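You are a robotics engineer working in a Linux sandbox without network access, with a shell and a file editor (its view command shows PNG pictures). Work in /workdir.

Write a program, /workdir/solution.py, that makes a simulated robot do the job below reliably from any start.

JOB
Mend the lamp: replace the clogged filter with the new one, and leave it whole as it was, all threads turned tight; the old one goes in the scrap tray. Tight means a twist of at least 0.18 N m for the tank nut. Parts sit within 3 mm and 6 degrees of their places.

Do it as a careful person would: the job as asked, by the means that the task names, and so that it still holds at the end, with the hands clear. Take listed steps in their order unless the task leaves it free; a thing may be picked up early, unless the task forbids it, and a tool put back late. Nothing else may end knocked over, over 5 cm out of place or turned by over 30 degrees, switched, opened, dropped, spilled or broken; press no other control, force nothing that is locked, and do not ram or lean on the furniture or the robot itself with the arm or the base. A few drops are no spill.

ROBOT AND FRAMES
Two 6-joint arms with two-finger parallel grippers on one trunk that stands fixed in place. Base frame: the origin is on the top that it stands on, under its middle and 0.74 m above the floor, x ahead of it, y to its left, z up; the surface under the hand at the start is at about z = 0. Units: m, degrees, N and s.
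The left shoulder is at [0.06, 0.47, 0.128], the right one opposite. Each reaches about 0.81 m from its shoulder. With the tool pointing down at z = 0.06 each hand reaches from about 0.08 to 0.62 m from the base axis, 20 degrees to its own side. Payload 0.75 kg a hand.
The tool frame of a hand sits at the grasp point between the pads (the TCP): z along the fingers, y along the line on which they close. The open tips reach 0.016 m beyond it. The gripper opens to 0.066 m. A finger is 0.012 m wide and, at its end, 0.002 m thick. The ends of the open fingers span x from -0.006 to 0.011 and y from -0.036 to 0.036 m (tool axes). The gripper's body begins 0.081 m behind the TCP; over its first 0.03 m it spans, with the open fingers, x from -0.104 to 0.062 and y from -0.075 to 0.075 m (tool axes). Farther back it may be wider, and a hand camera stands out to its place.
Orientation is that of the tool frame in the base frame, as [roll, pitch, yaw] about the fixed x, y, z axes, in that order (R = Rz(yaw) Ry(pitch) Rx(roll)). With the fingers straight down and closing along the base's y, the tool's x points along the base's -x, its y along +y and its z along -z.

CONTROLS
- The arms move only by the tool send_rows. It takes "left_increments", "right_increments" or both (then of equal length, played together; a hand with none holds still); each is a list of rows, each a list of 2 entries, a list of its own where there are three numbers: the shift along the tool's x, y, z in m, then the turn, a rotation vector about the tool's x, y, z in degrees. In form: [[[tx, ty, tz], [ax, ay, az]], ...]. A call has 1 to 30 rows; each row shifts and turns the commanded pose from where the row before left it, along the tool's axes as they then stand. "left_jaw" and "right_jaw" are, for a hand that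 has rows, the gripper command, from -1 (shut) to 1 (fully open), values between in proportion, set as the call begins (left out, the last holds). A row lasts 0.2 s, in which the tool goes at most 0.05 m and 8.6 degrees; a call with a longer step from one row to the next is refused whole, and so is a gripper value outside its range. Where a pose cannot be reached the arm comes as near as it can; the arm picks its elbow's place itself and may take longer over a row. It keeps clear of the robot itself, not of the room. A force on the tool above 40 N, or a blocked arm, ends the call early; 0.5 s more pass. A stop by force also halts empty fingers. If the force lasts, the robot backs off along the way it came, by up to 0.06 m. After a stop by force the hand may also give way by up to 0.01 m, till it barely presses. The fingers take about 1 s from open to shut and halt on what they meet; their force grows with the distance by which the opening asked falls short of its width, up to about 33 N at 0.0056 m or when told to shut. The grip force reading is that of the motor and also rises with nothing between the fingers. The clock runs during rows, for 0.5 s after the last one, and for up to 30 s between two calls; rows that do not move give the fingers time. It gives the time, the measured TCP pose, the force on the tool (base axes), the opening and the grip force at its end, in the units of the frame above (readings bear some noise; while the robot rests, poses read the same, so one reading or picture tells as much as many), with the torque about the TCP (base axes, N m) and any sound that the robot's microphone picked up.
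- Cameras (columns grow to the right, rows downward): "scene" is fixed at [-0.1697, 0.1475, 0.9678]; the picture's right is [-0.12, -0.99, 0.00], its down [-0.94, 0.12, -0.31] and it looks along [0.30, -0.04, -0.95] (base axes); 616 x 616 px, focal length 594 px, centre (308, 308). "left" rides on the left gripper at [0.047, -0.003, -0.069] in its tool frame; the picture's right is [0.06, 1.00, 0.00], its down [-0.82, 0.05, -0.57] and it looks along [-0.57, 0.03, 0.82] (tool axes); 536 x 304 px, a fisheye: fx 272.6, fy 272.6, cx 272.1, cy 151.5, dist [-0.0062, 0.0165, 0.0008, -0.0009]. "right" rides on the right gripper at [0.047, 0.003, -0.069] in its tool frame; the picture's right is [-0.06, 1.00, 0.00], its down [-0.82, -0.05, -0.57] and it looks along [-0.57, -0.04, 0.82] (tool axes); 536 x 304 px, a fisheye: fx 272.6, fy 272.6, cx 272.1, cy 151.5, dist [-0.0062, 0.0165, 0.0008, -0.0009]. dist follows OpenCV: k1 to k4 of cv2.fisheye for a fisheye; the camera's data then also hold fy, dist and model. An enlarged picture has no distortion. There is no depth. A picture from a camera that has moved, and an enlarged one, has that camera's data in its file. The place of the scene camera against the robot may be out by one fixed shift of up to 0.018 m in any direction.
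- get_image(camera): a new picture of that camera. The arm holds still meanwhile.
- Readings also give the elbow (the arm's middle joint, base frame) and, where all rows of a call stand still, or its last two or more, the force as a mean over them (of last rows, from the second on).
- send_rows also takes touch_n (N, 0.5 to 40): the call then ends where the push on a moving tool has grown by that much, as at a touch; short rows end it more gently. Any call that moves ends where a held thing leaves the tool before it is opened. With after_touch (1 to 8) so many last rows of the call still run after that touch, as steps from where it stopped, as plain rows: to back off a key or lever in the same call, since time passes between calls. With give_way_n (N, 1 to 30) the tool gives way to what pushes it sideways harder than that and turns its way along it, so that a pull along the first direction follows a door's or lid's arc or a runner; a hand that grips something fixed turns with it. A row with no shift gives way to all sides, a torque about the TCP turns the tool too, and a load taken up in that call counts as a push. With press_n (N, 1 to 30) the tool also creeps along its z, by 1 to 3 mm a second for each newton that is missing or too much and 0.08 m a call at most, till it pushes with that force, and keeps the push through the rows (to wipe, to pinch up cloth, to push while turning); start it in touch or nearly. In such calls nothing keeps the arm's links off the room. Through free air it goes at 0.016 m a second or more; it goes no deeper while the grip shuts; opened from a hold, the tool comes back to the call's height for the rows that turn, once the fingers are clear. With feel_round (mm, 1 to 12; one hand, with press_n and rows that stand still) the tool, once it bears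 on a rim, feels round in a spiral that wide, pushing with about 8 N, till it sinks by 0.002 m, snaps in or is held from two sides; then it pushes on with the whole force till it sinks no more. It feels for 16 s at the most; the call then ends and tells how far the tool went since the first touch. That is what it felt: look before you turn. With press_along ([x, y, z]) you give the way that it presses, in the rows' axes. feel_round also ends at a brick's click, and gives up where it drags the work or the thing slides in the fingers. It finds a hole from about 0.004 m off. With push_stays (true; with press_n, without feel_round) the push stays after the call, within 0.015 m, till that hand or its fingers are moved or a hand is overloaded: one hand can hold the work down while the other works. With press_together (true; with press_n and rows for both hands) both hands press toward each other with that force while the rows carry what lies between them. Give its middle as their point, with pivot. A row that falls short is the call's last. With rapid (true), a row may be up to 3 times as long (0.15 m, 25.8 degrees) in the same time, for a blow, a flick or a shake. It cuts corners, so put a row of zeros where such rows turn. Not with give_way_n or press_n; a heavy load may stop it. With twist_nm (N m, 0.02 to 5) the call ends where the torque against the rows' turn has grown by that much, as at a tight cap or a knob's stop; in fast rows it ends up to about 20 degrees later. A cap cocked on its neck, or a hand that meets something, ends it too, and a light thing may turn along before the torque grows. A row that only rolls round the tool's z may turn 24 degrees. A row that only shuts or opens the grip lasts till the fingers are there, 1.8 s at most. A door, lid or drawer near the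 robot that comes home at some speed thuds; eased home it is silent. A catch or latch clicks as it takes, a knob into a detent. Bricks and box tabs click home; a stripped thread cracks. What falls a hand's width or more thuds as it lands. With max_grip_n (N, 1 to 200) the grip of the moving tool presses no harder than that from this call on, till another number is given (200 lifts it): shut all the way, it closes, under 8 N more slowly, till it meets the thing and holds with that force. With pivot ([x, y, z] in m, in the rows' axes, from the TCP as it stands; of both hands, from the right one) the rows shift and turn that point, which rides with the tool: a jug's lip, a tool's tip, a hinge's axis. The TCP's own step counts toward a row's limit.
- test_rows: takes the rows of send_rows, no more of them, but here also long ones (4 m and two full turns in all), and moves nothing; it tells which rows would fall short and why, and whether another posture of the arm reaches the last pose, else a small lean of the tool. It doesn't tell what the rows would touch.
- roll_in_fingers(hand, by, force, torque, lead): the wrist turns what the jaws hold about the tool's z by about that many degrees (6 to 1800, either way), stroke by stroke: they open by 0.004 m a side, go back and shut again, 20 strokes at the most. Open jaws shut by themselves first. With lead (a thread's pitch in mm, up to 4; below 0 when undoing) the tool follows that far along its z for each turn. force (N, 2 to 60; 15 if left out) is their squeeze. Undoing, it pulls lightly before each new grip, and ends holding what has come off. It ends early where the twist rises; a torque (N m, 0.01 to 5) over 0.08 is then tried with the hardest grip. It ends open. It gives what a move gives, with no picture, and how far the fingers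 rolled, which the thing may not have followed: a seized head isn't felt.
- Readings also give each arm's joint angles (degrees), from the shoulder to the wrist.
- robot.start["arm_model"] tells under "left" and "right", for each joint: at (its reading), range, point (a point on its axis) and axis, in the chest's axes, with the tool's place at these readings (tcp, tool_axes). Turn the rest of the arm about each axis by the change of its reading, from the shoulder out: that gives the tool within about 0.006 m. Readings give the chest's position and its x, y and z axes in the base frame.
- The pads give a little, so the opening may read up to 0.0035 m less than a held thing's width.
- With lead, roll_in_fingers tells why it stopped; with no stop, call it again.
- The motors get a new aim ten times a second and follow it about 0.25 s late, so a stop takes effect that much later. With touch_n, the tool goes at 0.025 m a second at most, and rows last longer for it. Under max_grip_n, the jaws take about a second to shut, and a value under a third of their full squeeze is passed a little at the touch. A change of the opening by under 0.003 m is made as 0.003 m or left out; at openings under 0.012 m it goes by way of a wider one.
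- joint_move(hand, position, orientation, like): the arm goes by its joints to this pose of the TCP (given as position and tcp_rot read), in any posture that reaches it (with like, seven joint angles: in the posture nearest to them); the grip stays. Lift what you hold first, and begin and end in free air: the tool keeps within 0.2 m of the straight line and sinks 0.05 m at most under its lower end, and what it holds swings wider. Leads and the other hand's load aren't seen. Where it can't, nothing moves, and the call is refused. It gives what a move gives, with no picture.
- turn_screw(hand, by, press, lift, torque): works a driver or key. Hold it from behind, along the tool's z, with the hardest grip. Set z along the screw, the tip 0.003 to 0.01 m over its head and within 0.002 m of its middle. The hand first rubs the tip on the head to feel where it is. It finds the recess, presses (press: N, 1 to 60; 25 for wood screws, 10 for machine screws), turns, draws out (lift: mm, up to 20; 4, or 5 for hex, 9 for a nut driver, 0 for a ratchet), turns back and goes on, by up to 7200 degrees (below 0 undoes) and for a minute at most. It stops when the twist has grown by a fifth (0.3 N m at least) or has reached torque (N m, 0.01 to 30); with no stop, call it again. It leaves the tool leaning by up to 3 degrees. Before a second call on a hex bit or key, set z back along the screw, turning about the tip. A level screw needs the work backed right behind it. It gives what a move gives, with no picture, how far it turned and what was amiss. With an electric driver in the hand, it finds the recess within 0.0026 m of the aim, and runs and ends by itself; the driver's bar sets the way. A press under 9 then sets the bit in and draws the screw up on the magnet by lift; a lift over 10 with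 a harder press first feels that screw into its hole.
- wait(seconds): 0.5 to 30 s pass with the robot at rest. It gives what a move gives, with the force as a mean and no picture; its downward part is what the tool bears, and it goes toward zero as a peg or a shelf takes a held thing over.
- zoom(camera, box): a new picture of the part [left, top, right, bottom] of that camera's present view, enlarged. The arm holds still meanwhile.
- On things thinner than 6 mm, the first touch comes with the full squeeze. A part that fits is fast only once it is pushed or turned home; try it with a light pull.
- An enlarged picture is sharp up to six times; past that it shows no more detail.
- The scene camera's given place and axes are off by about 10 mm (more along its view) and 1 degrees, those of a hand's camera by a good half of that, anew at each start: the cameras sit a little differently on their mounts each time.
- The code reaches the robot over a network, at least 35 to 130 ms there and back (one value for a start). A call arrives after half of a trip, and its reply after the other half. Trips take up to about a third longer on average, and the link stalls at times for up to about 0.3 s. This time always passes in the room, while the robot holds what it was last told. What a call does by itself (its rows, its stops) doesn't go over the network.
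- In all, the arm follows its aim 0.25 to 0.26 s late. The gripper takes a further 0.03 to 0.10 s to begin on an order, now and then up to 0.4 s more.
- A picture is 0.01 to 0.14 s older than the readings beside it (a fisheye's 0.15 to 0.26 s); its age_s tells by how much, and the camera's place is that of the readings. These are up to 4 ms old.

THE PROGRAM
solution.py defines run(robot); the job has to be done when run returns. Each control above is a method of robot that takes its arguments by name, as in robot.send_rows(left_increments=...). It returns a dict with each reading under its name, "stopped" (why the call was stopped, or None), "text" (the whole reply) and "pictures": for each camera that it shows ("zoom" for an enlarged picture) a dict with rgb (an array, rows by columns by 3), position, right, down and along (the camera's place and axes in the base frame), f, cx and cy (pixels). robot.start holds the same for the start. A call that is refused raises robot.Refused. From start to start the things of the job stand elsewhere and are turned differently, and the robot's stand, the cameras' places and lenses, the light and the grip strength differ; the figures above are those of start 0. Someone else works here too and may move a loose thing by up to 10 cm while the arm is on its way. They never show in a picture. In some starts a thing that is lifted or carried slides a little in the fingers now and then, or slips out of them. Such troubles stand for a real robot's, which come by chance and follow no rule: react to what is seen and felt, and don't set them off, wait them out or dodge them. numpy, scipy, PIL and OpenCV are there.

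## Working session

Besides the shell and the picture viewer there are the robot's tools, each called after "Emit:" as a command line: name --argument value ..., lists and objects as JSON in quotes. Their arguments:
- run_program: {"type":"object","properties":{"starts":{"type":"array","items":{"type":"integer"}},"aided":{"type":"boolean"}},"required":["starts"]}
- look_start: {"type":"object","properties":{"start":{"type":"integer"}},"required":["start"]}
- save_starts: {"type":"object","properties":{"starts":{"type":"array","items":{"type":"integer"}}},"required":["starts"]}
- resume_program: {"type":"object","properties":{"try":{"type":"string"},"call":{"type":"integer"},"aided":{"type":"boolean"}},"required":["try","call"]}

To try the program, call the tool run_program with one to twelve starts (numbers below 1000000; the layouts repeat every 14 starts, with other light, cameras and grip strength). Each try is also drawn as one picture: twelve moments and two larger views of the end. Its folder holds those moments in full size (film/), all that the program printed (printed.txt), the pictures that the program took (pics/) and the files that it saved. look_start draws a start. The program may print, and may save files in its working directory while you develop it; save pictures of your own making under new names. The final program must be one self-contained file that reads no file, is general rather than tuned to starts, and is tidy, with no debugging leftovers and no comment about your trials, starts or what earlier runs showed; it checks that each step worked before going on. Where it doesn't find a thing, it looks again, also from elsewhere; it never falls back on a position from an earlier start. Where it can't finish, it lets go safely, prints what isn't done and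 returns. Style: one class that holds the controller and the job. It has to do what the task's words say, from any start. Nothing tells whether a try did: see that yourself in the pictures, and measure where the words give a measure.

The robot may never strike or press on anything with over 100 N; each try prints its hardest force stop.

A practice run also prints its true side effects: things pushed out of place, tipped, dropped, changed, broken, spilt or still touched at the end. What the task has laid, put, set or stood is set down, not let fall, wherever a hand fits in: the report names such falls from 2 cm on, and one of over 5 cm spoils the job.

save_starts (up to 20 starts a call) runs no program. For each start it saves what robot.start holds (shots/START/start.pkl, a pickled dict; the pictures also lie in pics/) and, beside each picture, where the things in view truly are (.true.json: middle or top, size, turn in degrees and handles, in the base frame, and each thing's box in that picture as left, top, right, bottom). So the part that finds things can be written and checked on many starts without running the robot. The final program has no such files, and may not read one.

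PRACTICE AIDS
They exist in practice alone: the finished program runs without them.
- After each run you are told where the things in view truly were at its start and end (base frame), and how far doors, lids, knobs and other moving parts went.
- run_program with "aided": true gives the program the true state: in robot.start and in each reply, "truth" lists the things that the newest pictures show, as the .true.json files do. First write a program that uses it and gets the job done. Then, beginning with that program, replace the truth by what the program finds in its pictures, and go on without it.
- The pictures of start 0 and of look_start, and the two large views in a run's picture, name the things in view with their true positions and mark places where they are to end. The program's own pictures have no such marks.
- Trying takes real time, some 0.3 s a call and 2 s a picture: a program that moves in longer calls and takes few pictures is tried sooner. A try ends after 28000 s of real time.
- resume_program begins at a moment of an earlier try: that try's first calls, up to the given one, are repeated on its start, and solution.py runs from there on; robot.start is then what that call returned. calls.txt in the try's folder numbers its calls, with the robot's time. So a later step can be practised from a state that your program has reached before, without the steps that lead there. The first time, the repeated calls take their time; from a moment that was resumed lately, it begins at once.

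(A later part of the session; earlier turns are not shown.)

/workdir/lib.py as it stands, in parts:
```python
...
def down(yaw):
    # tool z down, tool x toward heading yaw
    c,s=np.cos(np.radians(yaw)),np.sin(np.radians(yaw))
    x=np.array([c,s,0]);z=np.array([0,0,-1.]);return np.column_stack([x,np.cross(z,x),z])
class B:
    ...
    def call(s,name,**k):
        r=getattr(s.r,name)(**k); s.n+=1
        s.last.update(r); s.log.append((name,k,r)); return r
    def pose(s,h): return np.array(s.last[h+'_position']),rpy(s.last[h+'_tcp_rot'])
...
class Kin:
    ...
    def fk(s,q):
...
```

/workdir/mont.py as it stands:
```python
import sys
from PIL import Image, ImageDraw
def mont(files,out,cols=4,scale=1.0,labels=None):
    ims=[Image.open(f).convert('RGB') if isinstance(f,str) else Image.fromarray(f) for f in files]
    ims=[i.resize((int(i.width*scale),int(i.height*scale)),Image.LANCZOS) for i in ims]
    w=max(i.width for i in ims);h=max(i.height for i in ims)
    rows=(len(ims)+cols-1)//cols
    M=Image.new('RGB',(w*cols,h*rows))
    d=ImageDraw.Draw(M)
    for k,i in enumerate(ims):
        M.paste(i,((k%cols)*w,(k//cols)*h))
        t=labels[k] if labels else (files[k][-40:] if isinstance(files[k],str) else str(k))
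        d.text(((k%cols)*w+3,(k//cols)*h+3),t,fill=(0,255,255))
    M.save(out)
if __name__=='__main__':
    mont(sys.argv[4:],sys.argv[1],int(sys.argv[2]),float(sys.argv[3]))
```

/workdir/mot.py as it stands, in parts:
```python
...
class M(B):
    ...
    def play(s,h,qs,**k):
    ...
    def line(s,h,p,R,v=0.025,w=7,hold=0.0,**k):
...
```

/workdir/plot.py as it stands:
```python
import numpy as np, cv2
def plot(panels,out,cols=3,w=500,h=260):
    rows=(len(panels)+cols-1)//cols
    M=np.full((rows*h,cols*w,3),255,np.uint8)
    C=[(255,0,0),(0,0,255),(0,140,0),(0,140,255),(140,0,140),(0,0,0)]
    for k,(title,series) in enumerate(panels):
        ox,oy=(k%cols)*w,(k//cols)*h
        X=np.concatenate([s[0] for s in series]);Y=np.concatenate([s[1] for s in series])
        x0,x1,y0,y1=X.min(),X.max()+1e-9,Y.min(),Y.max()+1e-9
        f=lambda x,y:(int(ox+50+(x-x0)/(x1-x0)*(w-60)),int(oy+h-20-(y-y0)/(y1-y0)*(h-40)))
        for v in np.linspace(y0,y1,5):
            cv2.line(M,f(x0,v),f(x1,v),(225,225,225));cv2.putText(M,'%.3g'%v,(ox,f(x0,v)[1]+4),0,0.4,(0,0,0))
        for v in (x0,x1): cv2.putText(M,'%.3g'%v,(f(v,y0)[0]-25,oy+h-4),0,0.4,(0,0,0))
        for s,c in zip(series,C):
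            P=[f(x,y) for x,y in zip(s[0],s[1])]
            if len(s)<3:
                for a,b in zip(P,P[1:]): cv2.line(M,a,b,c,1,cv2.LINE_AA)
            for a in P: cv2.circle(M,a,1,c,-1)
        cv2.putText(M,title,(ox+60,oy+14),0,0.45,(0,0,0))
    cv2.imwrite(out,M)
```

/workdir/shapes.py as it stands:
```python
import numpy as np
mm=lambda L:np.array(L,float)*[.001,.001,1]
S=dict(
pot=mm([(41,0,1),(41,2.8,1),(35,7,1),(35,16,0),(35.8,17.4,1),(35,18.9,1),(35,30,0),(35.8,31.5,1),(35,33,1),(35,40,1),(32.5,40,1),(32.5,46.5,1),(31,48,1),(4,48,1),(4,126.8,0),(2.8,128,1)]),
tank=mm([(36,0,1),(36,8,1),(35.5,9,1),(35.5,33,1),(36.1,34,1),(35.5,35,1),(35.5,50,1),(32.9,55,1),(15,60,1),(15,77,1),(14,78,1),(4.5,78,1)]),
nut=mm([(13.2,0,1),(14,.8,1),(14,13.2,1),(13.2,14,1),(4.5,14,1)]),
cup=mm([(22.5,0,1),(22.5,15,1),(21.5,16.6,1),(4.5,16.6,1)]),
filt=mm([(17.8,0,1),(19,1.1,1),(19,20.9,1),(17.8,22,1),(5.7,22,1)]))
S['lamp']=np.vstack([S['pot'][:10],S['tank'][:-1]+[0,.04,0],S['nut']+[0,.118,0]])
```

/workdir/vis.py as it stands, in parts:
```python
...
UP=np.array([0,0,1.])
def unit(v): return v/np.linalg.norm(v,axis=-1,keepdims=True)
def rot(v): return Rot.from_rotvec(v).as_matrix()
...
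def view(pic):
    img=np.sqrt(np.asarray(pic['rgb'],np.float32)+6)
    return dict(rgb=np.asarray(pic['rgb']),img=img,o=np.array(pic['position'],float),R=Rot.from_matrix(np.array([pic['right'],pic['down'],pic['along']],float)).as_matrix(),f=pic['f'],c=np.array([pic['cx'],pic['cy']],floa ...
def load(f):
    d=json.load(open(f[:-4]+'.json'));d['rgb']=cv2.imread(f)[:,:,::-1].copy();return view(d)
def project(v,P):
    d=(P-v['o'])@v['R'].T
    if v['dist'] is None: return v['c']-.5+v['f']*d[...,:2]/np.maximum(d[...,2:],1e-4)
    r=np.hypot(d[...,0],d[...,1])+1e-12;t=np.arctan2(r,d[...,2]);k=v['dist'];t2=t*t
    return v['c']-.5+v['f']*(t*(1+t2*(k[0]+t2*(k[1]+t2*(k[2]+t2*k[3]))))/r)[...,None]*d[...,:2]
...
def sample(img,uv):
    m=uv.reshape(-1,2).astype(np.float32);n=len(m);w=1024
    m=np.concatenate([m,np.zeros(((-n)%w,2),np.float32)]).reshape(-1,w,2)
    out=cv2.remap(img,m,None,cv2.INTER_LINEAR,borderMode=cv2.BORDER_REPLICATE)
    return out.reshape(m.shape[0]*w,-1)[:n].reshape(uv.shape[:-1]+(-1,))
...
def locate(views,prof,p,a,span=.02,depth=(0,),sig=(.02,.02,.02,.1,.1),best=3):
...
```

View /workdir/m1.png

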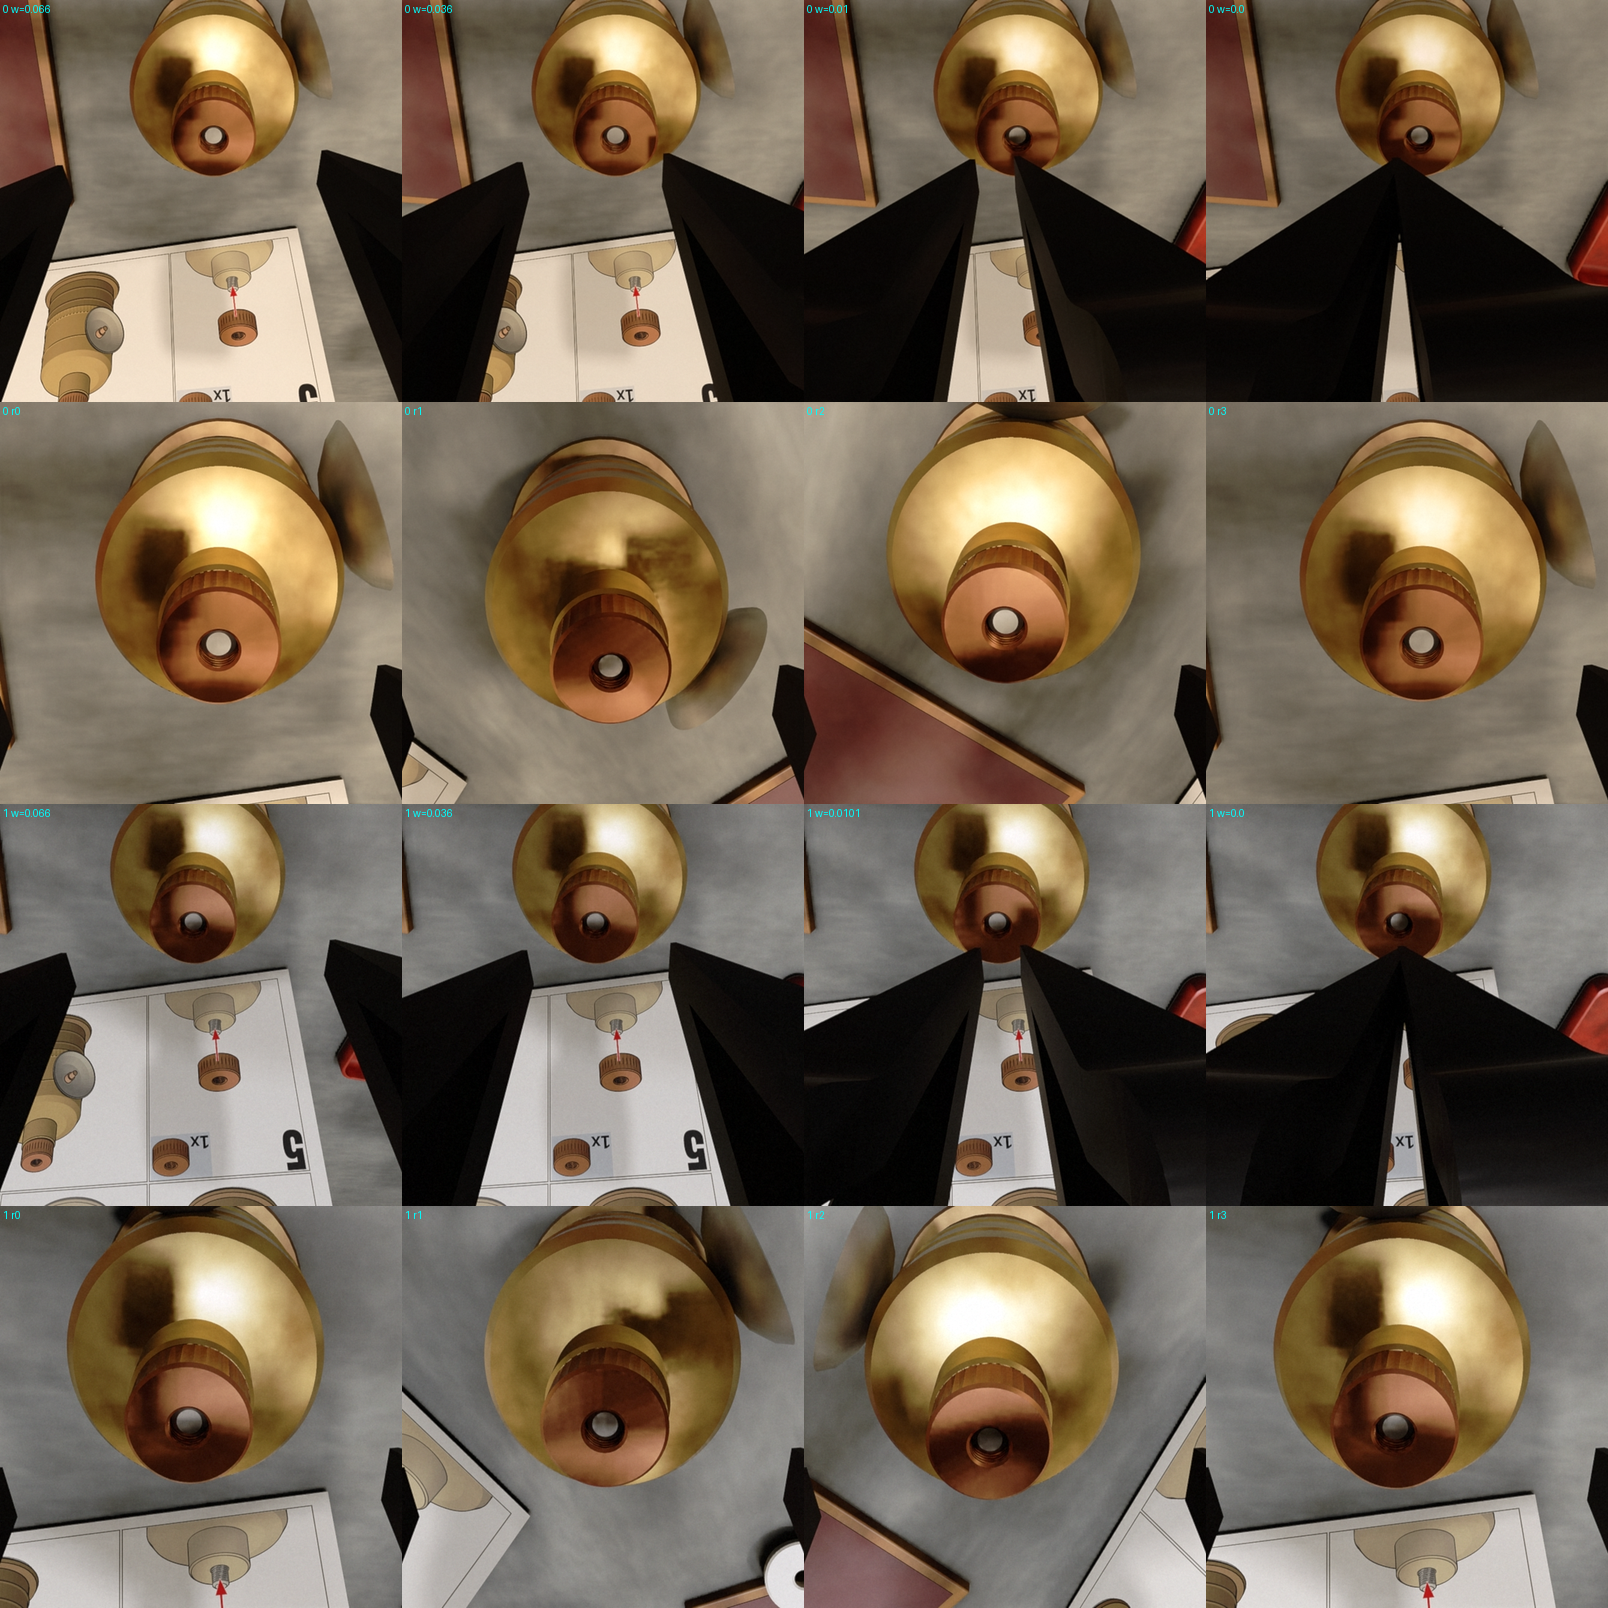

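View /workdir/start0/pics/000_scene.png

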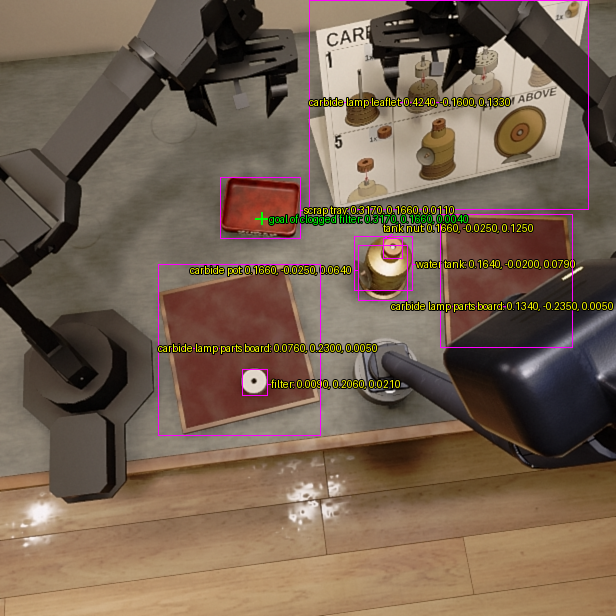

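```bash
cd /workdir; cat > t3.py <<'E'
import pickle,numpy as np,cv2
from vis import *
from scipy.optimize import least_squares
np.set_printoptions(precision=3,suppress=True,linewidth=170)
sets=[]
for s in (0,1,2,4,6,8):
    c=pickle.load(open(f'runs/014_start{s}/cal.pkl','rb'))
    for h in('right','left'):
        V=[]
        for w,(p,R),fi,z in c[h]['f'][:3]:
            v=view(z);v['o']=(v['o']-p)@R;v['R']=v['R']@R;v['w']=w;V.append(v)
        print(s,h,V[0]['o']*1000,V[0]['R'][2],V[0]['f'],V[0]['c'])
        sets.append((s,h,V))
def poly(m,w,sg):
    P=np.array([[6+m[0]*25,m[6]+m[1]*25,16-25],[6,m[6],16+m[7]],[6,m[4],16+m[7]],[-6+m[8],m[5],16],[-6+m[8]+m[2]*35,m[5]+m[3]*35,16-35]])/1000
    P[:,1]=(P[:,1]+w/2)*sg
    return P
SEG=[(0,14),(1,2),(2,6),(3,14)]
def pts(m,w):
    P,T=[],[]
    for sg in(1,-1):
        Q=poly(m,w,sg)
        for i,n in SEG:
            s=(np.arange(n)+1)/(n+1)
            P.append(Q[i]+s[:,None]*(Q[i+1]-Q[i]));T.append(np.tile(unit(Q[i+1]-Q[i])*sg,(n,1)))
    return np.vstack(P),np.vstack(T)
def cam(v,x): return dict(v,o=v['o']+x[:3]/1000,R=v['R']@rot(np.radians(x[3:])).T)
def dark(v,P,T,reach):
    uv=project(v,P);t=unit(project(v,P+1e-4*T)-uv);n=np.c_[-t[:,1],t[:,0]]
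    s=np.arange(-reach-2,reach+3)
    g=v['img'].mean(2)[...,None]
    pr=sample(g,uv[:,None]+n[:,None]*s[:,None])[...,0]
    pr=np.minimum(pr,7.5)
    G=(pr[:,2:]-pr[:,:-2])*SG
    a,b,c=G[:,:-2],G[:,1:-1],G[:,2:];k=np.argmax(b,1);i=np.arange(len(P));a,b,c=a[i,k],b[i,k],c[i,k]
    d=s[2:-2][k]+np.clip(.5*(a-c)/np.minimum(a-2*b+c,-1e-9),-.5,.5)
    ok=(b>.8)&(uv>2).all(1)&(uv<533).all(1)
    return uv+n*d[:,None],n,ok
m=np.array([.35,.35,-.1,.1,0,0,2,0,0.]);X=np.zeros((len(sets),6))
import sys
SG=float(sys.argv[1])
for reach in(50,30,15,8,4,3):
    obs=[[dark(cam(v,x),*pts(m,v['w']),reach) for v in V] for (s,h,V),x in zip(sets,X)]
    def res(z):
        m=z[:9];X=z[9:].reshape(-1,6);r=[]
        for (s,h,V),x,O in zip(sets,X,obs):
            for v,(uv,n,ok) in zip(V,O):
                r.append(((project(cam(v,x),pts(m,v['w'])[0])-uv)*n).sum(1)*ok)
        return np.concatenate(r+[(X/[5,5,5,.6,.6,.6]).ravel(),m[7:]/.3])
    o=least_squares(res,np.r_[m,X.ravel()],loss='soft_l1',f_scale=max(reach/6,.5),max_nfev=15)
    m=o.x[:9];X=o.x[9:].reshape(-1,6);print(reach,m,np.median(np.abs(o.fun[o.fun!=0])))
print(X)
pickle.dump((m,X),open('t3.pkl','wb'))
ims=[]
for (s,h,V),x in list(zip(sets,X))[:4]:
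    for v in V:
        im=(255*(v['rgb']/255.)**.5).astype(np.uint8).copy()
        for u in project(cam(v,x),pts(m,v['w'])[0]): cv2.circle(im,(int(u[0]*8),int(u[1]*8)),10,(0,255,0),-1,cv2.LINE_AA,3)
        ims.append(im[150:])
from mont import mont
mont(ims,'m1.png',3,1)
E
time python3 t3.py -1
```

```text
0 right [ 48.52    2.36  -68.624] [-0.573 -0.034  0.819] 472.9 [273.  271.5]
0 left [ 46.905  -2.684 -69.033] [-0.573  0.035  0.819] 472.9 [273.  271.5]
1 right [ 48.38    2.539 -68.899] [-0.573 -0.035  0.819] 472.9 [273.  271.5]
1 left [ 46.873  -2.588 -69.159] [-0.575  0.034  0.818] 472.9 [273.  271.5]
2 right [ 48.275   2.766 -68.564] [-0.572 -0.033  0.819] 472.9 [273.  271.5]
2 left [ 46.907  -2.057 -69.097] [-0.572  0.035  0.819] 472.9 [273.  271.5]
4 right [ 48.785   2.595 -68.79 ] [-0.575 -0.035  0.818] 472.9 [273.  271.5]
4 left [ 46.974  -2.313 -69.357] [-0.575  0.034  0.818] 472.9 [273.  271.5]
6 right [ 48.706   2.635 -68.52 ] [-0.575 -0.033  0.818] 472.9 [273.  271.5]
6 left [ 47.204  -2.297 -69.304] [-0.575  0.036  0.818] 472.9 [273.  271.5]
8 right [ 48.69    2.53  -68.485] [-0.574 -0.033  0.818] 472.9 [273.  271.5]
8 left [ 47.088  -2.567 -69.196] [-0.574  0.035  0.818] 472.9 [273.  271.5]
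50 [-0.057  1.355 -0.     0.203 -5.712 -0.682 -4.012 -6.692 -3.365] 11.837894166943332
30 [ 0.178  1.355  0.124  0.234 -4.457 -2.569 -7.761 -3.524  1.355] 6.05791623159527
15 [ 0.257  0.986  0.187  0.217 -5.538 -3.038 -8.233 -5.411  0.937] 2.8994296191978544
8 [ 0.291  0.533  0.224  0.177 -5.839 -3.15  -8.537 -7.242  1.138] 1.2537117600568088
4 [ 0.352  0.36   0.237  0.147 -5.414 -3.197 -8.96  -7.111  2.392] 0.7898127887960007
3 [ 0.397  0.335  0.218  0.143 -5.522 -3.307 -9.177 -5.874  3.839] 0.6239270498212939
[[-19.88    7.565   1.664  -0.413  14.096  15.714]
 [  5.819  -5.174  -7.135   3.622   0.375  -1.569]
 [ -2.826   6.778   4.038   2.387   2.051   6.852]
 [ 17.429  -0.217  -9.585   0.818  -4.281   0.11 ]
 [ -2.592   2.132   1.466   4.232   0.341  -0.868]
 [  4.985   0.684   2.875  -1.757  -0.912   1.672]
 [ -0.944  -3.394  13.003   4.846  -0.084  -9.897]
 [  0.835   5.247  11.912   1.504  -1.936   3.595]
 [ -6.38    0.244  19.565   1.523  -0.771   1.838]
 [ -4.834  -8.93    2.456  -6.793   7.068   0.448]
 [ 19.208 -28.652   0.911 -11.973  -9.065 -11.579]
 [-26.46   19.255 -17.143  10.425  24.246  11.76 ]]
real	0m33.104s
user	0m39.910s
sys	0m0.312s
```

View /workdir/m1.png

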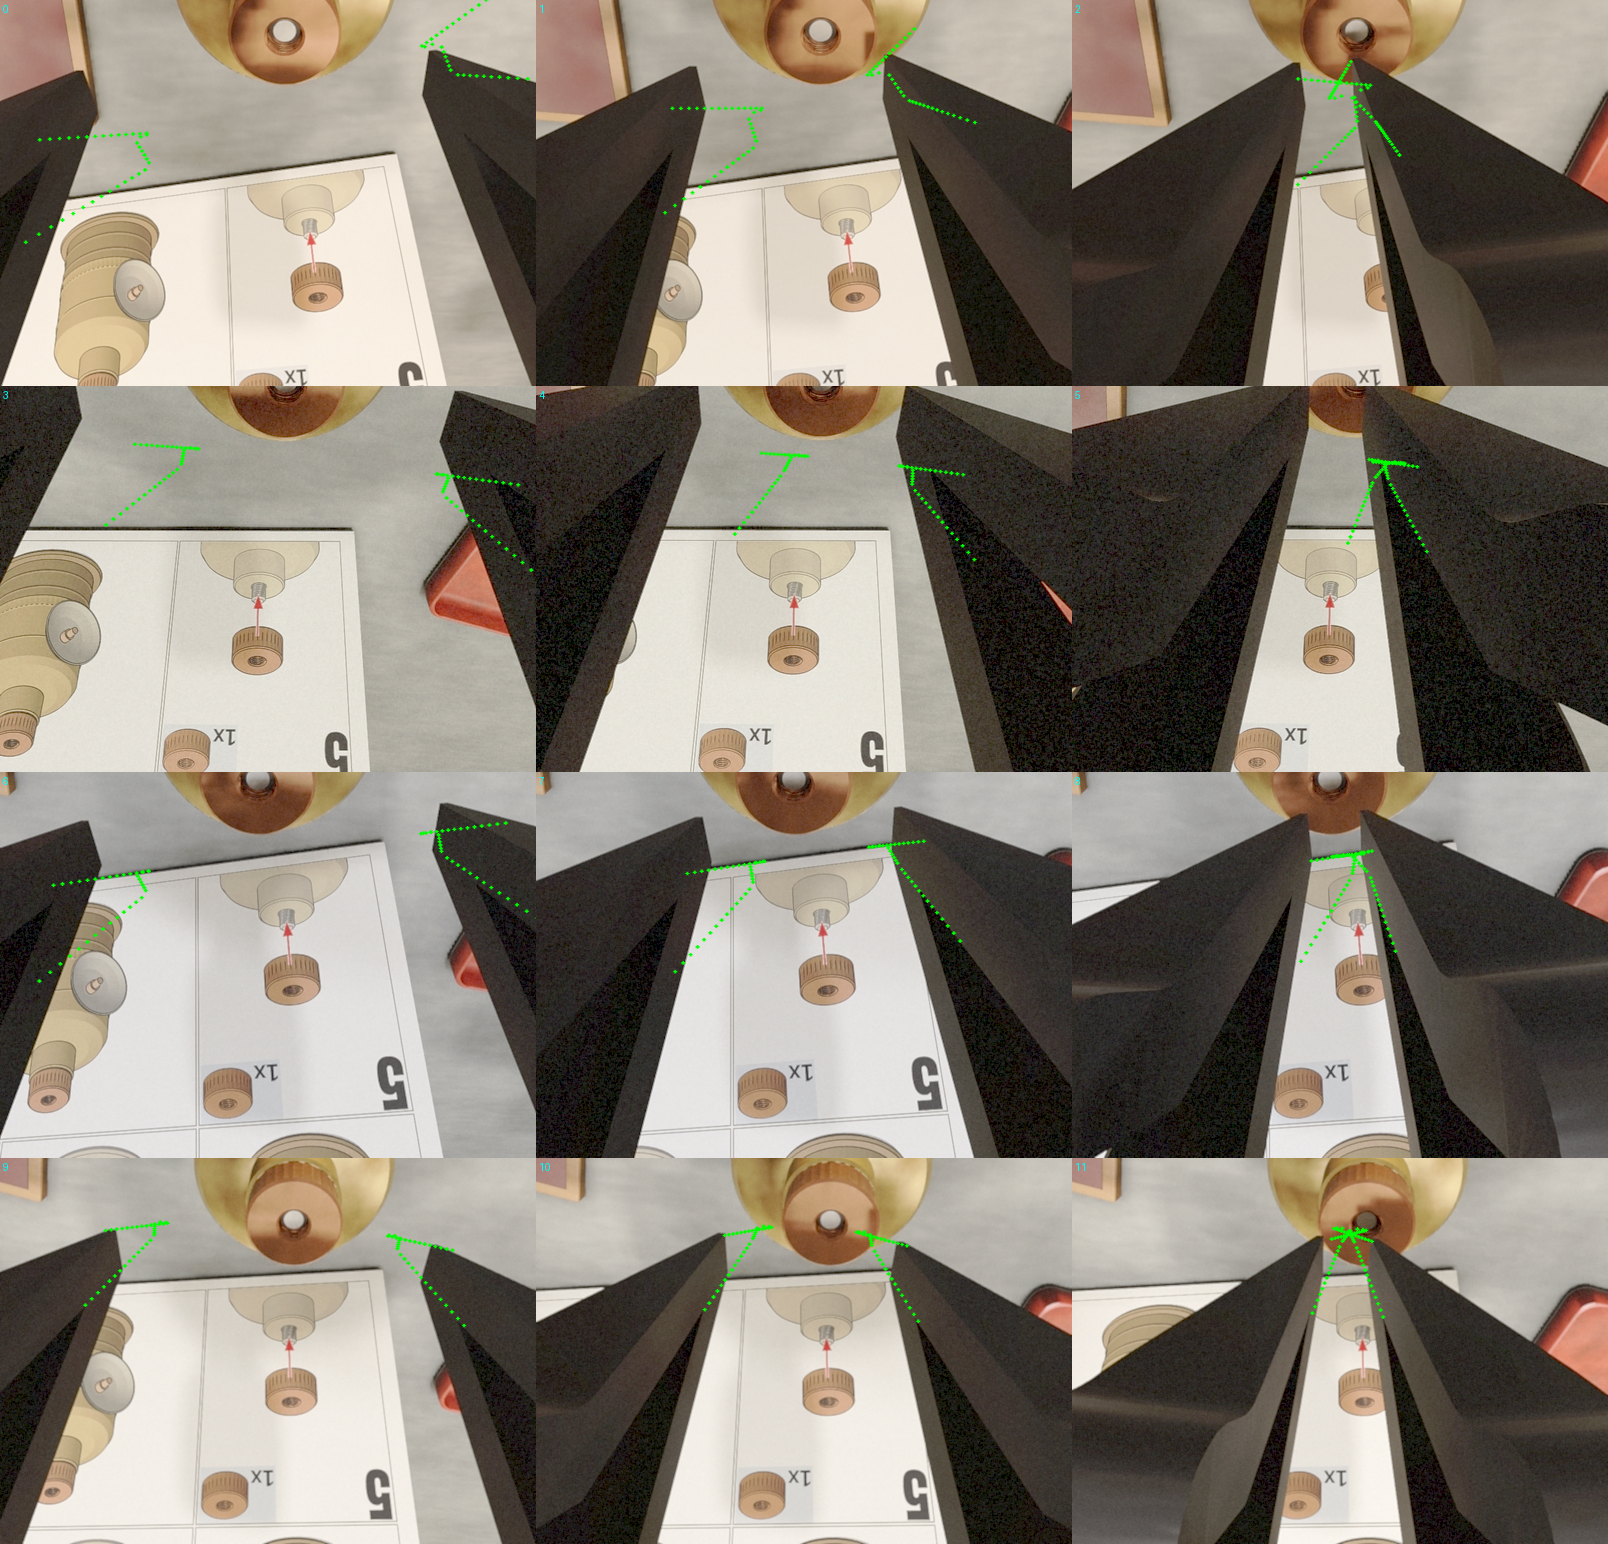

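```bash
cd /workdir; python3 - <<'E'
s=open('t3.py').read()
s=s.replace("for reach in(50,30,15,8,4,3):","""m=np.array([.2,.55,-.2,.12,0,0,2,0,0.])
def coarse(V):
    g=np.arange(-14,14.1,1.);S=np.array([[x,y,z] for x in g for y in g for z in g[::2]])/1000
    sc=0
    for v in V[:2]:
        P,T=pts(m,v['w']);uv=project(v,P);t=unit(project(v,P+1e-4*T)-uv);n=np.c_[-t[:,1],t[:,0]]
        im=cv2.GaussianBlur(np.minimum(v['img'].mean(2),8),(0,0),3)
        G=np.dstack([cv2.Sobel(im,-1,1,0),cv2.Sobel(im,-1,0,1)])
        sc=sc+(sample(G,project(v,P[None]-S[:,None]))*n).sum(2).mean(1)*SG
    return S[np.argmax(sc)]*1000,sc.max()
for k,(s,h,V) in enumerate(sets):
    X[k,:3],q=coarse(V);print(X[k,:3],q)
for reach in(20,10,6,4,3):""")
open('t3.py','w').write(s)
E
time python3 t3.py 1 | tail -30
```

```text
8 left [ 47.088  -2.567 -69.196] [-0.574  0.035  0.818] 472.9 [273.  271.5]
[0. 4. 4.] 4.955588574678683
[-12.   2.   6.] 4.572298795092978
[-4.  2.  4.] 5.3166820888903406
[10. -1. -2.] 5.039136373471802
[ 0.  1. -6.] 4.958516563852234
[ 4. -1.  4.] 5.2705734404418125
[-14.   5.   6.] 3.8926319072746987
[-2.  5.  0.] 4.372160037666951
[-4.  3. -2.] 4.711056193600452
[ 4. -6. -2.] 4.338988746538552
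[ 7. -8. -4.] 5.32204519028995
[-2.  2.  6.] 5.165051731968259
20 [ 0.217  0.444 -0.46   0.176  0.217  0.043  1.46   1.477  1.99 ] 0.7645330866564111
10 [ 0.21   0.445 -0.472  0.158  0.236 -0.079  1.525  0.647  2.411] 0.6198423828931092
6 [ 0.21   0.43  -0.397  0.118  0.172  0.001  1.469  0.261  2.307] 0.46332443252235944
4 [ 0.208  0.434 -0.386  0.113  0.13  -0.004  1.47   0.208  2.296] 0.3908878790866748
3 [ 0.205  0.437 -0.376  0.108  0.12   0.004  1.466  0.166  2.279] 0.3699756859457227
[[ -0.453   3.715   4.22   -0.012   0.001  -0.036]
 [-11.908   0.384   5.795  -0.622  -0.369  -1.113]
 [ -4.865   2.359   3.289   0.397   0.523  -0.297]
 [  8.717  -1.198  -0.481  -0.256   0.092   0.137]
 [ -0.473   1.616  -4.664   0.551  -0.413   0.276]
 [  3.5     0.583   3.781   0.892  -0.157   0.261]
 [-13.622   6.267   5.838   0.267  -0.379   0.557]
 [ -2.581   5.35    2.372   0.595  -0.549  -0.092]
 [ -5.05    2.984  -2.098  -0.203   0.266   0.73 ]
 [  2.736  -5.128  -1.128   0.642   0.433  -0.408]
 [  5.783  -8.057  -4.167  -0.158   0.288   0.366]
 [ -3.486   1.016   5.496  -0.221   0.878  -0.377]]
real	0m20.839s
user	0m24.455s
sys	0m0.478s
```

View /workdir/m1.png

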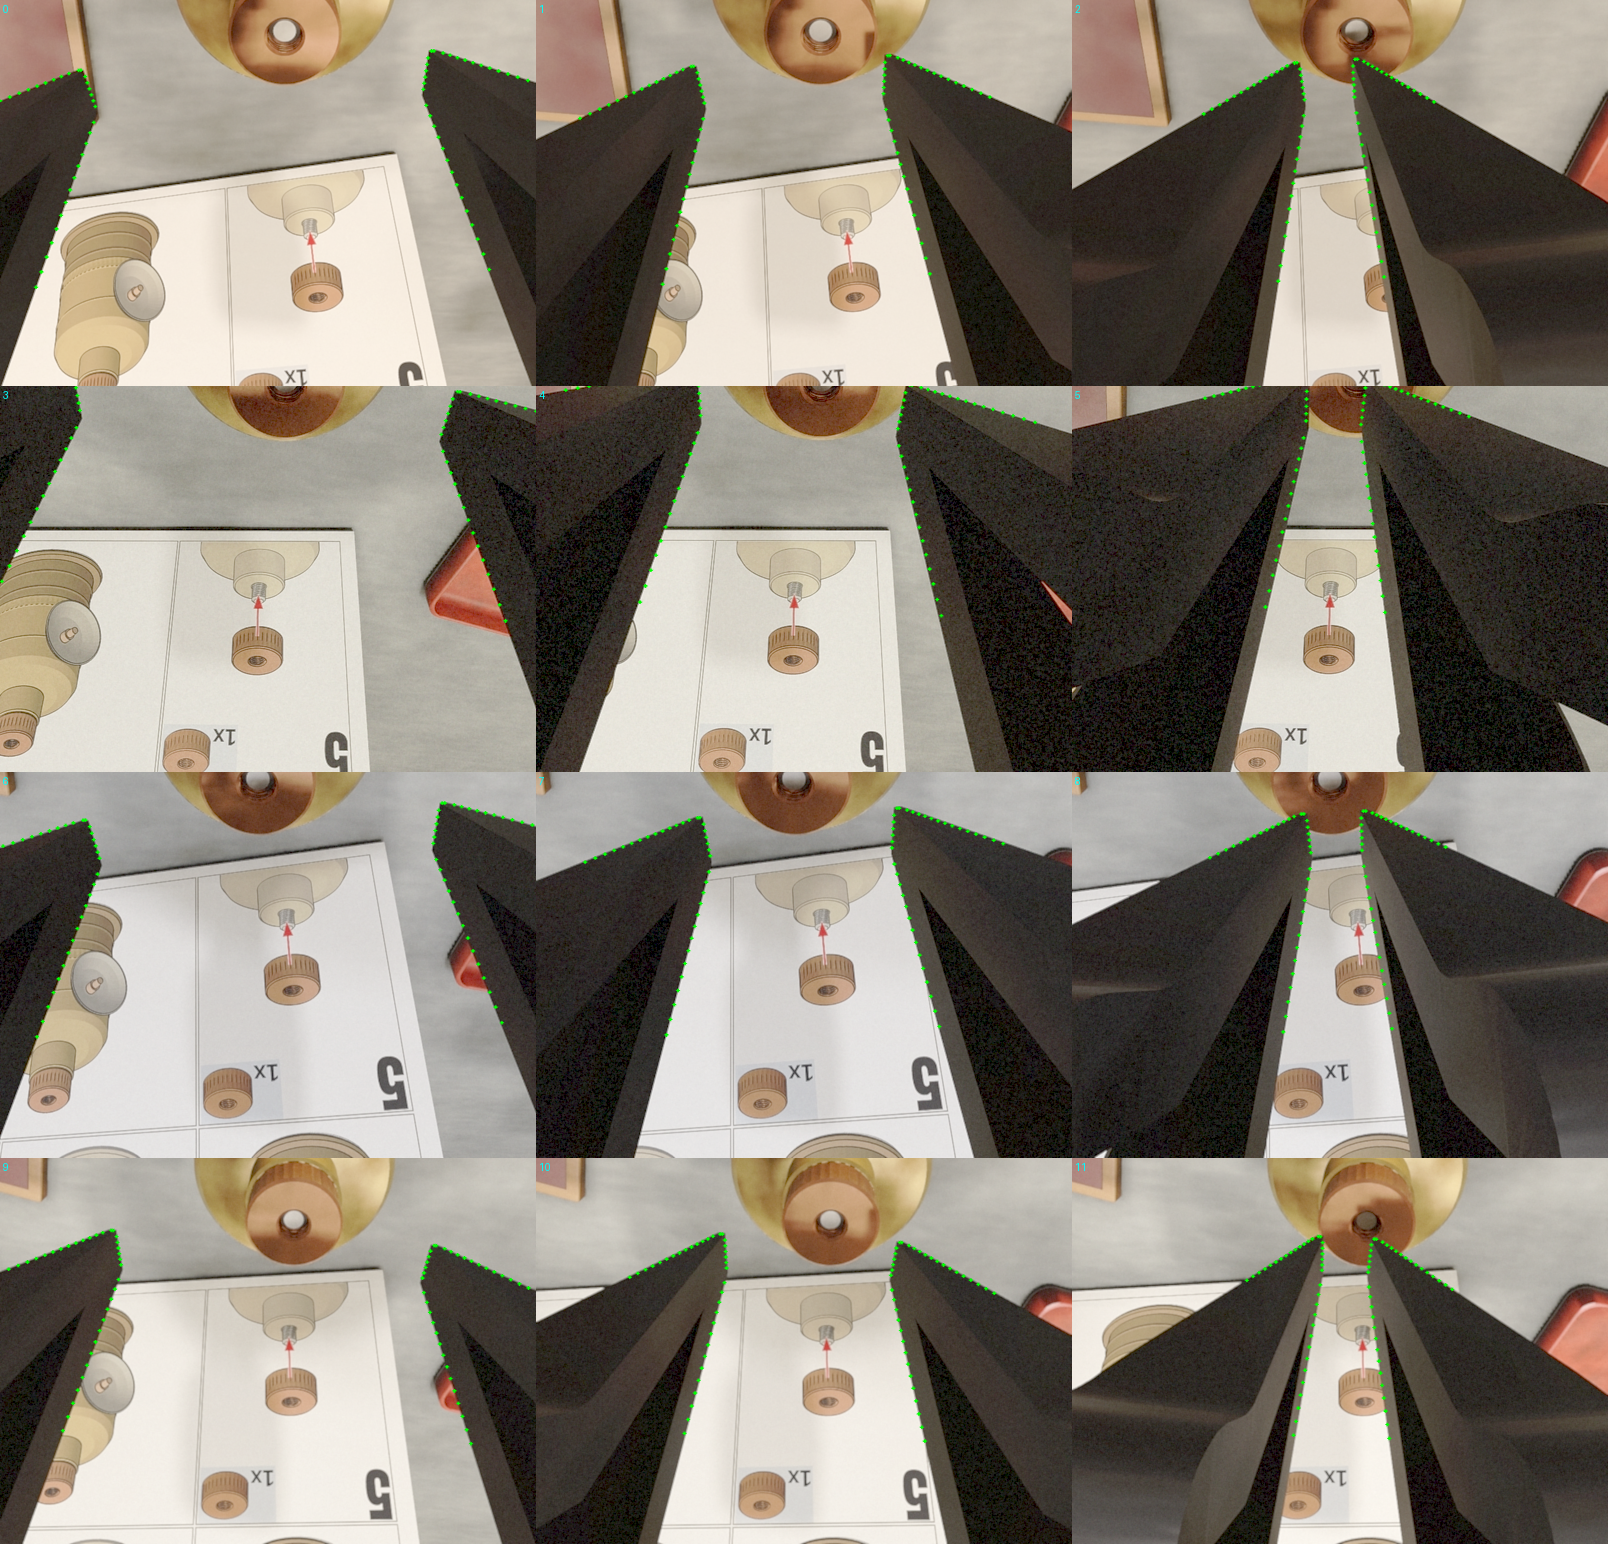

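```bash
cd /workdir; cat > t4.py <<'E'
import pickle,numpy as np,cv2
from vis import *
from shapes import S
np.set_printoptions(precision=2,suppress=True,linewidth=190)
m,X=pickle.load(open('t3.pkl','rb'));k=0
for s in (0,1,2,4,6,8):
    c=pickle.load(open(f'runs/014_start{s}/cal.pkl','rb'))
    for h in('right','left'):
        x=X[k];k+=1
        w,(p,R),fi,z=c[h]['f'][0];v=view(z);o=(v['o']-p)@R+x[:3]/1000;Rc=v['R']@R@rot(np.radians(x[3:])).T
        A=[];B=[];A2=[];B2=[];sc=[];oo=[]
        for (p,R),z in c[h]['r']:
            v=view(z);oo.append((v['o']-p)@R*1000);v['o']=p+R@o;v['R']=Rc@R.T
            L=np.r_[c['L'][:2],0]
            P,a,q,_=locate([v],S['lamp'],L,UP,span=.02,depth=(-.01,0,.01))
            top=P+a*.132;sc.append(q)
            # top seen = true + R@e
            A.append(np.c_[np.eye(3),R]);B.append(top);A2.append(np.c_[np.eye(3),R]);B2.append(a)
        A=np.vstack(A);B=np.concatenate(B);B2=np.concatenate(B2)
        e=np.linalg.lstsq(A[:,:5],B,rcond=None)[0];e2=np.linalg.lstsq(A[:,:5],B2,rcond=None)[0]
        print(s,h[0],np.array(sc),'off',(e[:3]-c['L']-[0,0,.007])*1000,'e',e[3:]*1000,'res',np.abs(A[:,:5]@e-B).max().round(4)*1000,'tilt',np.degrees(e2[:2]),'e',np.degrees(e2[3:]),'res',np.degrees(np.abs(A[:,:5]@e2-B2).max()).round(2),np.ptp(oo,axis=0))
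E
time python3 t4.py
```

```text
0 r [0.52 0.45 0.52 0.54] off [-1.45  6.48 -0.07] e [-1.99 -0.12] res 0.4 tilt [-1.74 -1.08] e [ 0.08 -0.04] res 0.12 [0.28 0.27 0.23]
0 l [0.65 0.57 0.59 0.65] off [ 3.12  4.34 -0.23] e [-2.18  0.15] res 0.2 tilt [ 0.25 -1.18] e [ 0.18 -0.84] res 0.09 [0.42 0.32 0.39]
1 r [0.42 0.56 0.4  0.45] off [-3.11 -1.54  1.64] e [-1.89 -0.12] res 0.2 tilt [1.81 0.07] e [ 0.38 -0.24] res 0.48 [0.44 0.19 0.44]
1 l [0.46 0.47 0.47 0.46] off [ 6.47  3.52 -2.72] e [-2.    0.04] res 0.1 tilt [-1.55 -1.68] e [ 0.15 -0.07] res 0.09 [0.19 0.27 0.29]
2 r [0.54 0.55 0.58 0.49] off [-2.4   1.78  1.44] e [-2.    0.12] res 0.2 tilt [ 0.62 -0.99] e [0.18 0.38] res 0.11 [0.65 0.25 0.47]
2 l [0.5  0.38 0.46 0.45] off [10.    7.21 -1.24] e [-0.43  1.49] res 4.6 tilt [-1.55 -2.23] e [-0.46 -0.26] res 0.52 [0.47 0.76 0.11]
4 r [0.58 0.65 0.54 0.6 ] off [ 7.47 -6.78  2.96] e [-2.01  0.05] res 0.3 tilt [-0.15  1.93] e [ 0.3  -0.13] res 0.14 [0.12 0.34 0.26]
4 l [0.6  0.52 0.66 0.6 ] off [1.55 0.78 1.34] e [-2.22 -0.01] res 0.1 tilt [-0.46 -0.3 ] e [0.22 0.25] res 0.06 [0.23 0.28 0.23]
6 r [0.49 0.55 0.52 0.5 ] off [  5.36 -10.55   0.93] e [-2.2  -0.25] res 0.2 tilt [0.74 2.37] e [0.4  0.03] res 0.09 [0.33 0.39 0.35]
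6 l [0.53 0.54 0.56 0.55] off [ 1.32 -6.61 -3.55] e [-2.06 -0.12] res 0.2 tilt [-2.75  0.27] e [0.07 0.4 ] res 0.17 [0.42 0.08 0.15]
8 r [0.53 0.49 0.52 0.52] off [-0.58  3.37 -1.  ] e [-1.97 -0.17] res 0.2 tilt [-1.56  0.24] e [ 0.34 -0.17] res 0.08 [0.23 0.42 0.14]
8 l [0.47 0.45 0.49 0.48] off [3.13 0.41 0.83] e [-2.14  0.11] res 0.2 tilt [-1.7  -0.89] e [ 0.15 -0.57] res 0.08 [0.4  0.2  0.32]
real	0m15.002s
user	0m15.068s
sys	0m0.642s
```

```bash
cd /workdir; cat > solution.py <<'E'
import sys,os
sys.path.insert(0,'/workdir')
from mot import *
def run(robot):
    b=M(robot);b.quiet=True;rng=np.random.default_rng(1);out=[]
    def rec(h,tag):
        b.call('wait',seconds=.6)
        q=b.q(h);J=b.K[h].fk(q)[2]
        out.append((h,tag,q,b.qc[h].copy(),J.T@np.r_[b.last[h+'_force'],b.last[h+'_torque']],b.pose(h)[0],np.r_[b.last[h+'_force'],b.last[h+'_torque']]))
    for h,sg in(('right',-1),('left',1)):
        rec(h,'start')
        for p in ([0.2,sg*0.12,0.24],[0.15,0,0.2],[0.13,sg*.24,0.17],[0.08,sg*.2,0.1],[0.2,sg*0.25,0.2]):
            b.line(h,np.array(p),down(180));rec(h,'big')
            for i in range(7):
                b.play(h,[b.qc[h]+np.radians(rng.normal(size=6)*[.3,.8,.4,.3,.3,.5])]);rec(h,'small')
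    pickle.dump(out,open('stiff.pkl','wb'))
E
```

```text
(no output)
```

Emit:
run_program --starts '[0,3]'

```text
start 0: the program ran to its end; ended at 171 s after 162 calls; force stops 0; side effects: none; picture: runs/015_start0/film.png
truly, at the start (base frame, m): carbide pot middle [0.166, -0.025, 0.064], turned -160.0 degrees; filter middle [0.009, 0.206, 0.021], turned -47.0 degrees; water tank middle [0.164, -0.02, 0.079], turned -160.0 degrees; tank nut middle [0.166, -0.025, 0.125], turned -160.0 degrees; scrap tray top [0.317, 0.166, 0.004], turned -103.0 degrees; carbide lamp leaflet middle [0.424, -0.16, 0.133], turned -83.0 degrees; scrap tray middle [0.317, 0.166, 0.011], turned -103.0 degrees; carbide lamp parts board middle [0.134, -0.235, 0.005], turned -99.0 degrees; carbide lamp parts board middle [0.076, 0.23, 0.005], turned -83.0 degrees
truly, at the end (base frame, m): carbide pot middle [0.166, -0.025, 0.064], turned -160.0 degrees; filter middle [0.009, 0.206, 0.021], turned -47.0 degrees; water tank middle [0.164, -0.02, 0.079], turned -160.0 degrees; tank nut middle [0.166, -0.025, 0.125], turned -160.0 degrees; scrap tray top [0.317, 0.166, 0.004], turned -103.0 degrees; carbide lamp parts board middle [0.134, -0.235, 0.005], turned -99.0 degrees; carbide lamp parts board middle [0.076, 0.23, 0.005], turned -83.0 degrees; scrap tray middle [0.317, 0.166, 0.011], turned -103.0 degrees; carbide lamp leaflet middle [0.424, -0.16, 0.133], turned -83.0 degrees

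start 3: the program ran to its end; ended at 178 s after 162 calls; force stops 0; side effects: none; picture: runs/015_start3/film.png
truly, at the start (base frame, m): carbide pot middle [0.136, 0.006, 0.064], turned -82.0 degrees; filter middle [0.092, 0.194, 0.021], turned -60.0 degrees; water tank middle [0.131, 0.005, 0.079], turned -82.0 degrees; tank nut middle [0.136, 0.006, 0.125], turned -82.0 degrees; scrap tray top [0.319, 0.258, 0.004], turned -82.0 degrees; scrap tray middle [0.319, 0.258, 0.011], turned -82.0 degrees; carbide lamp parts board middle [0.101, 0.226, 0.005], turned -98.0 degrees
truly, at the end (base frame, m): carbide pot middle [0.136, 0.006, 0.064], turned -82.0 degrees; filter middle [0.092, 0.194, 0.021], turned -60.0 degrees; water tank middle [0.131, 0.005, 0.079], turned -82.0 degrees; tank nut middle [0.136, 0.006, 0.125], turned -82.0 degrees; scrap tray top [0.319, 0.258, 0.004], turned -82.0 degrees; carbide lamp parts board middle [0.101, 0.226, 0.005], turned -98.0 degrees; scrap tray middle [0.319, 0.258, 0.011], turned -82.0 degrees; carbide lamp parts board middle [0.095, -0.187, 0.005], turned -85.0 degrees; carbide lamp leaflet middle [0.424, -0.09, 0.133], turned -83.0 degrees
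```

```bash
cd /workdir; cat > t5.py <<'E'
import pickle,numpy as np
from plot import plot
from lib import *
pan=[]
for s in(0,3):
    D=pickle.load(open(f'runs/015_start{s}/stiff.pkl','rb'))
    for h in('right','left'):
        E=[d for d in D if d[0]==h]
        e=np.array([np.degrees(d[3]-d[2]) for d in E]);t=np.array([d[4] for d in E])
        grp=np.cumsum([d[1]!='small' for d in E])
        G=np.eye(grp.max()+1)[grp][:,1:]
        o=[]
        for j in range(6):
            A=np.c_[t[:,j],G];x=np.linalg.lstsq(A,e[:,j],rcond=None)[0]
            o.append((x[0],np.std(A@x-e[:,j])))
            if j==1: print('   offs',x[1:])
        print(s,h,np.array(o).T)
        if h=='right':
            for j in range(6): pan.append((f'{s} j{j} tau vs cmd-q',[(e[grp==g,j],t[grp==g,j],0) for g in range(1,7)]))
plot(pan,'m1.png',3,480,240)
E
python3 t5.py
```

```text
   offs [ 0.5415 -0.4491  0.691   0.5495  0.3814  0.5679]
0 right [[-0.3061 -0.2348 -0.1017 -0.2558 -0.0021 -3.0391]
 [ 0.1388  0.4274  0.1622  0.1378  0.1986  0.1638]]
   offs [ 0.0827 -0.9698 -0.5321 -0.2147  0.5108  0.3165]
0 left [[-0.2247 -0.1246 -0.0997 -0.2497 -0.0117 -2.6175]
 [ 0.1192  0.4272  0.1705  0.1199  0.171   0.1905]]
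   offs [-0.0376 -0.2982 -0.538  -0.1247 -0.3013 -0.1415]
3 right [[-0.2492 -0.2633 -0.0551 -0.0272 -0.0233 -3.1692]
 [ 0.1254  0.5049  0.2462  0.0978  0.1903  0.215 ]]
   offs [-0.0332 -0.6127 -0.2014 -0.6389  0.0981 -0.1517]
3 left [[-0.4493 -0.2004 -0.0658 -0.0924 -0.0756 -1.8608]
 [ 0.1285  0.489   0.2676  0.0864  0.2497  0.1537]]
```

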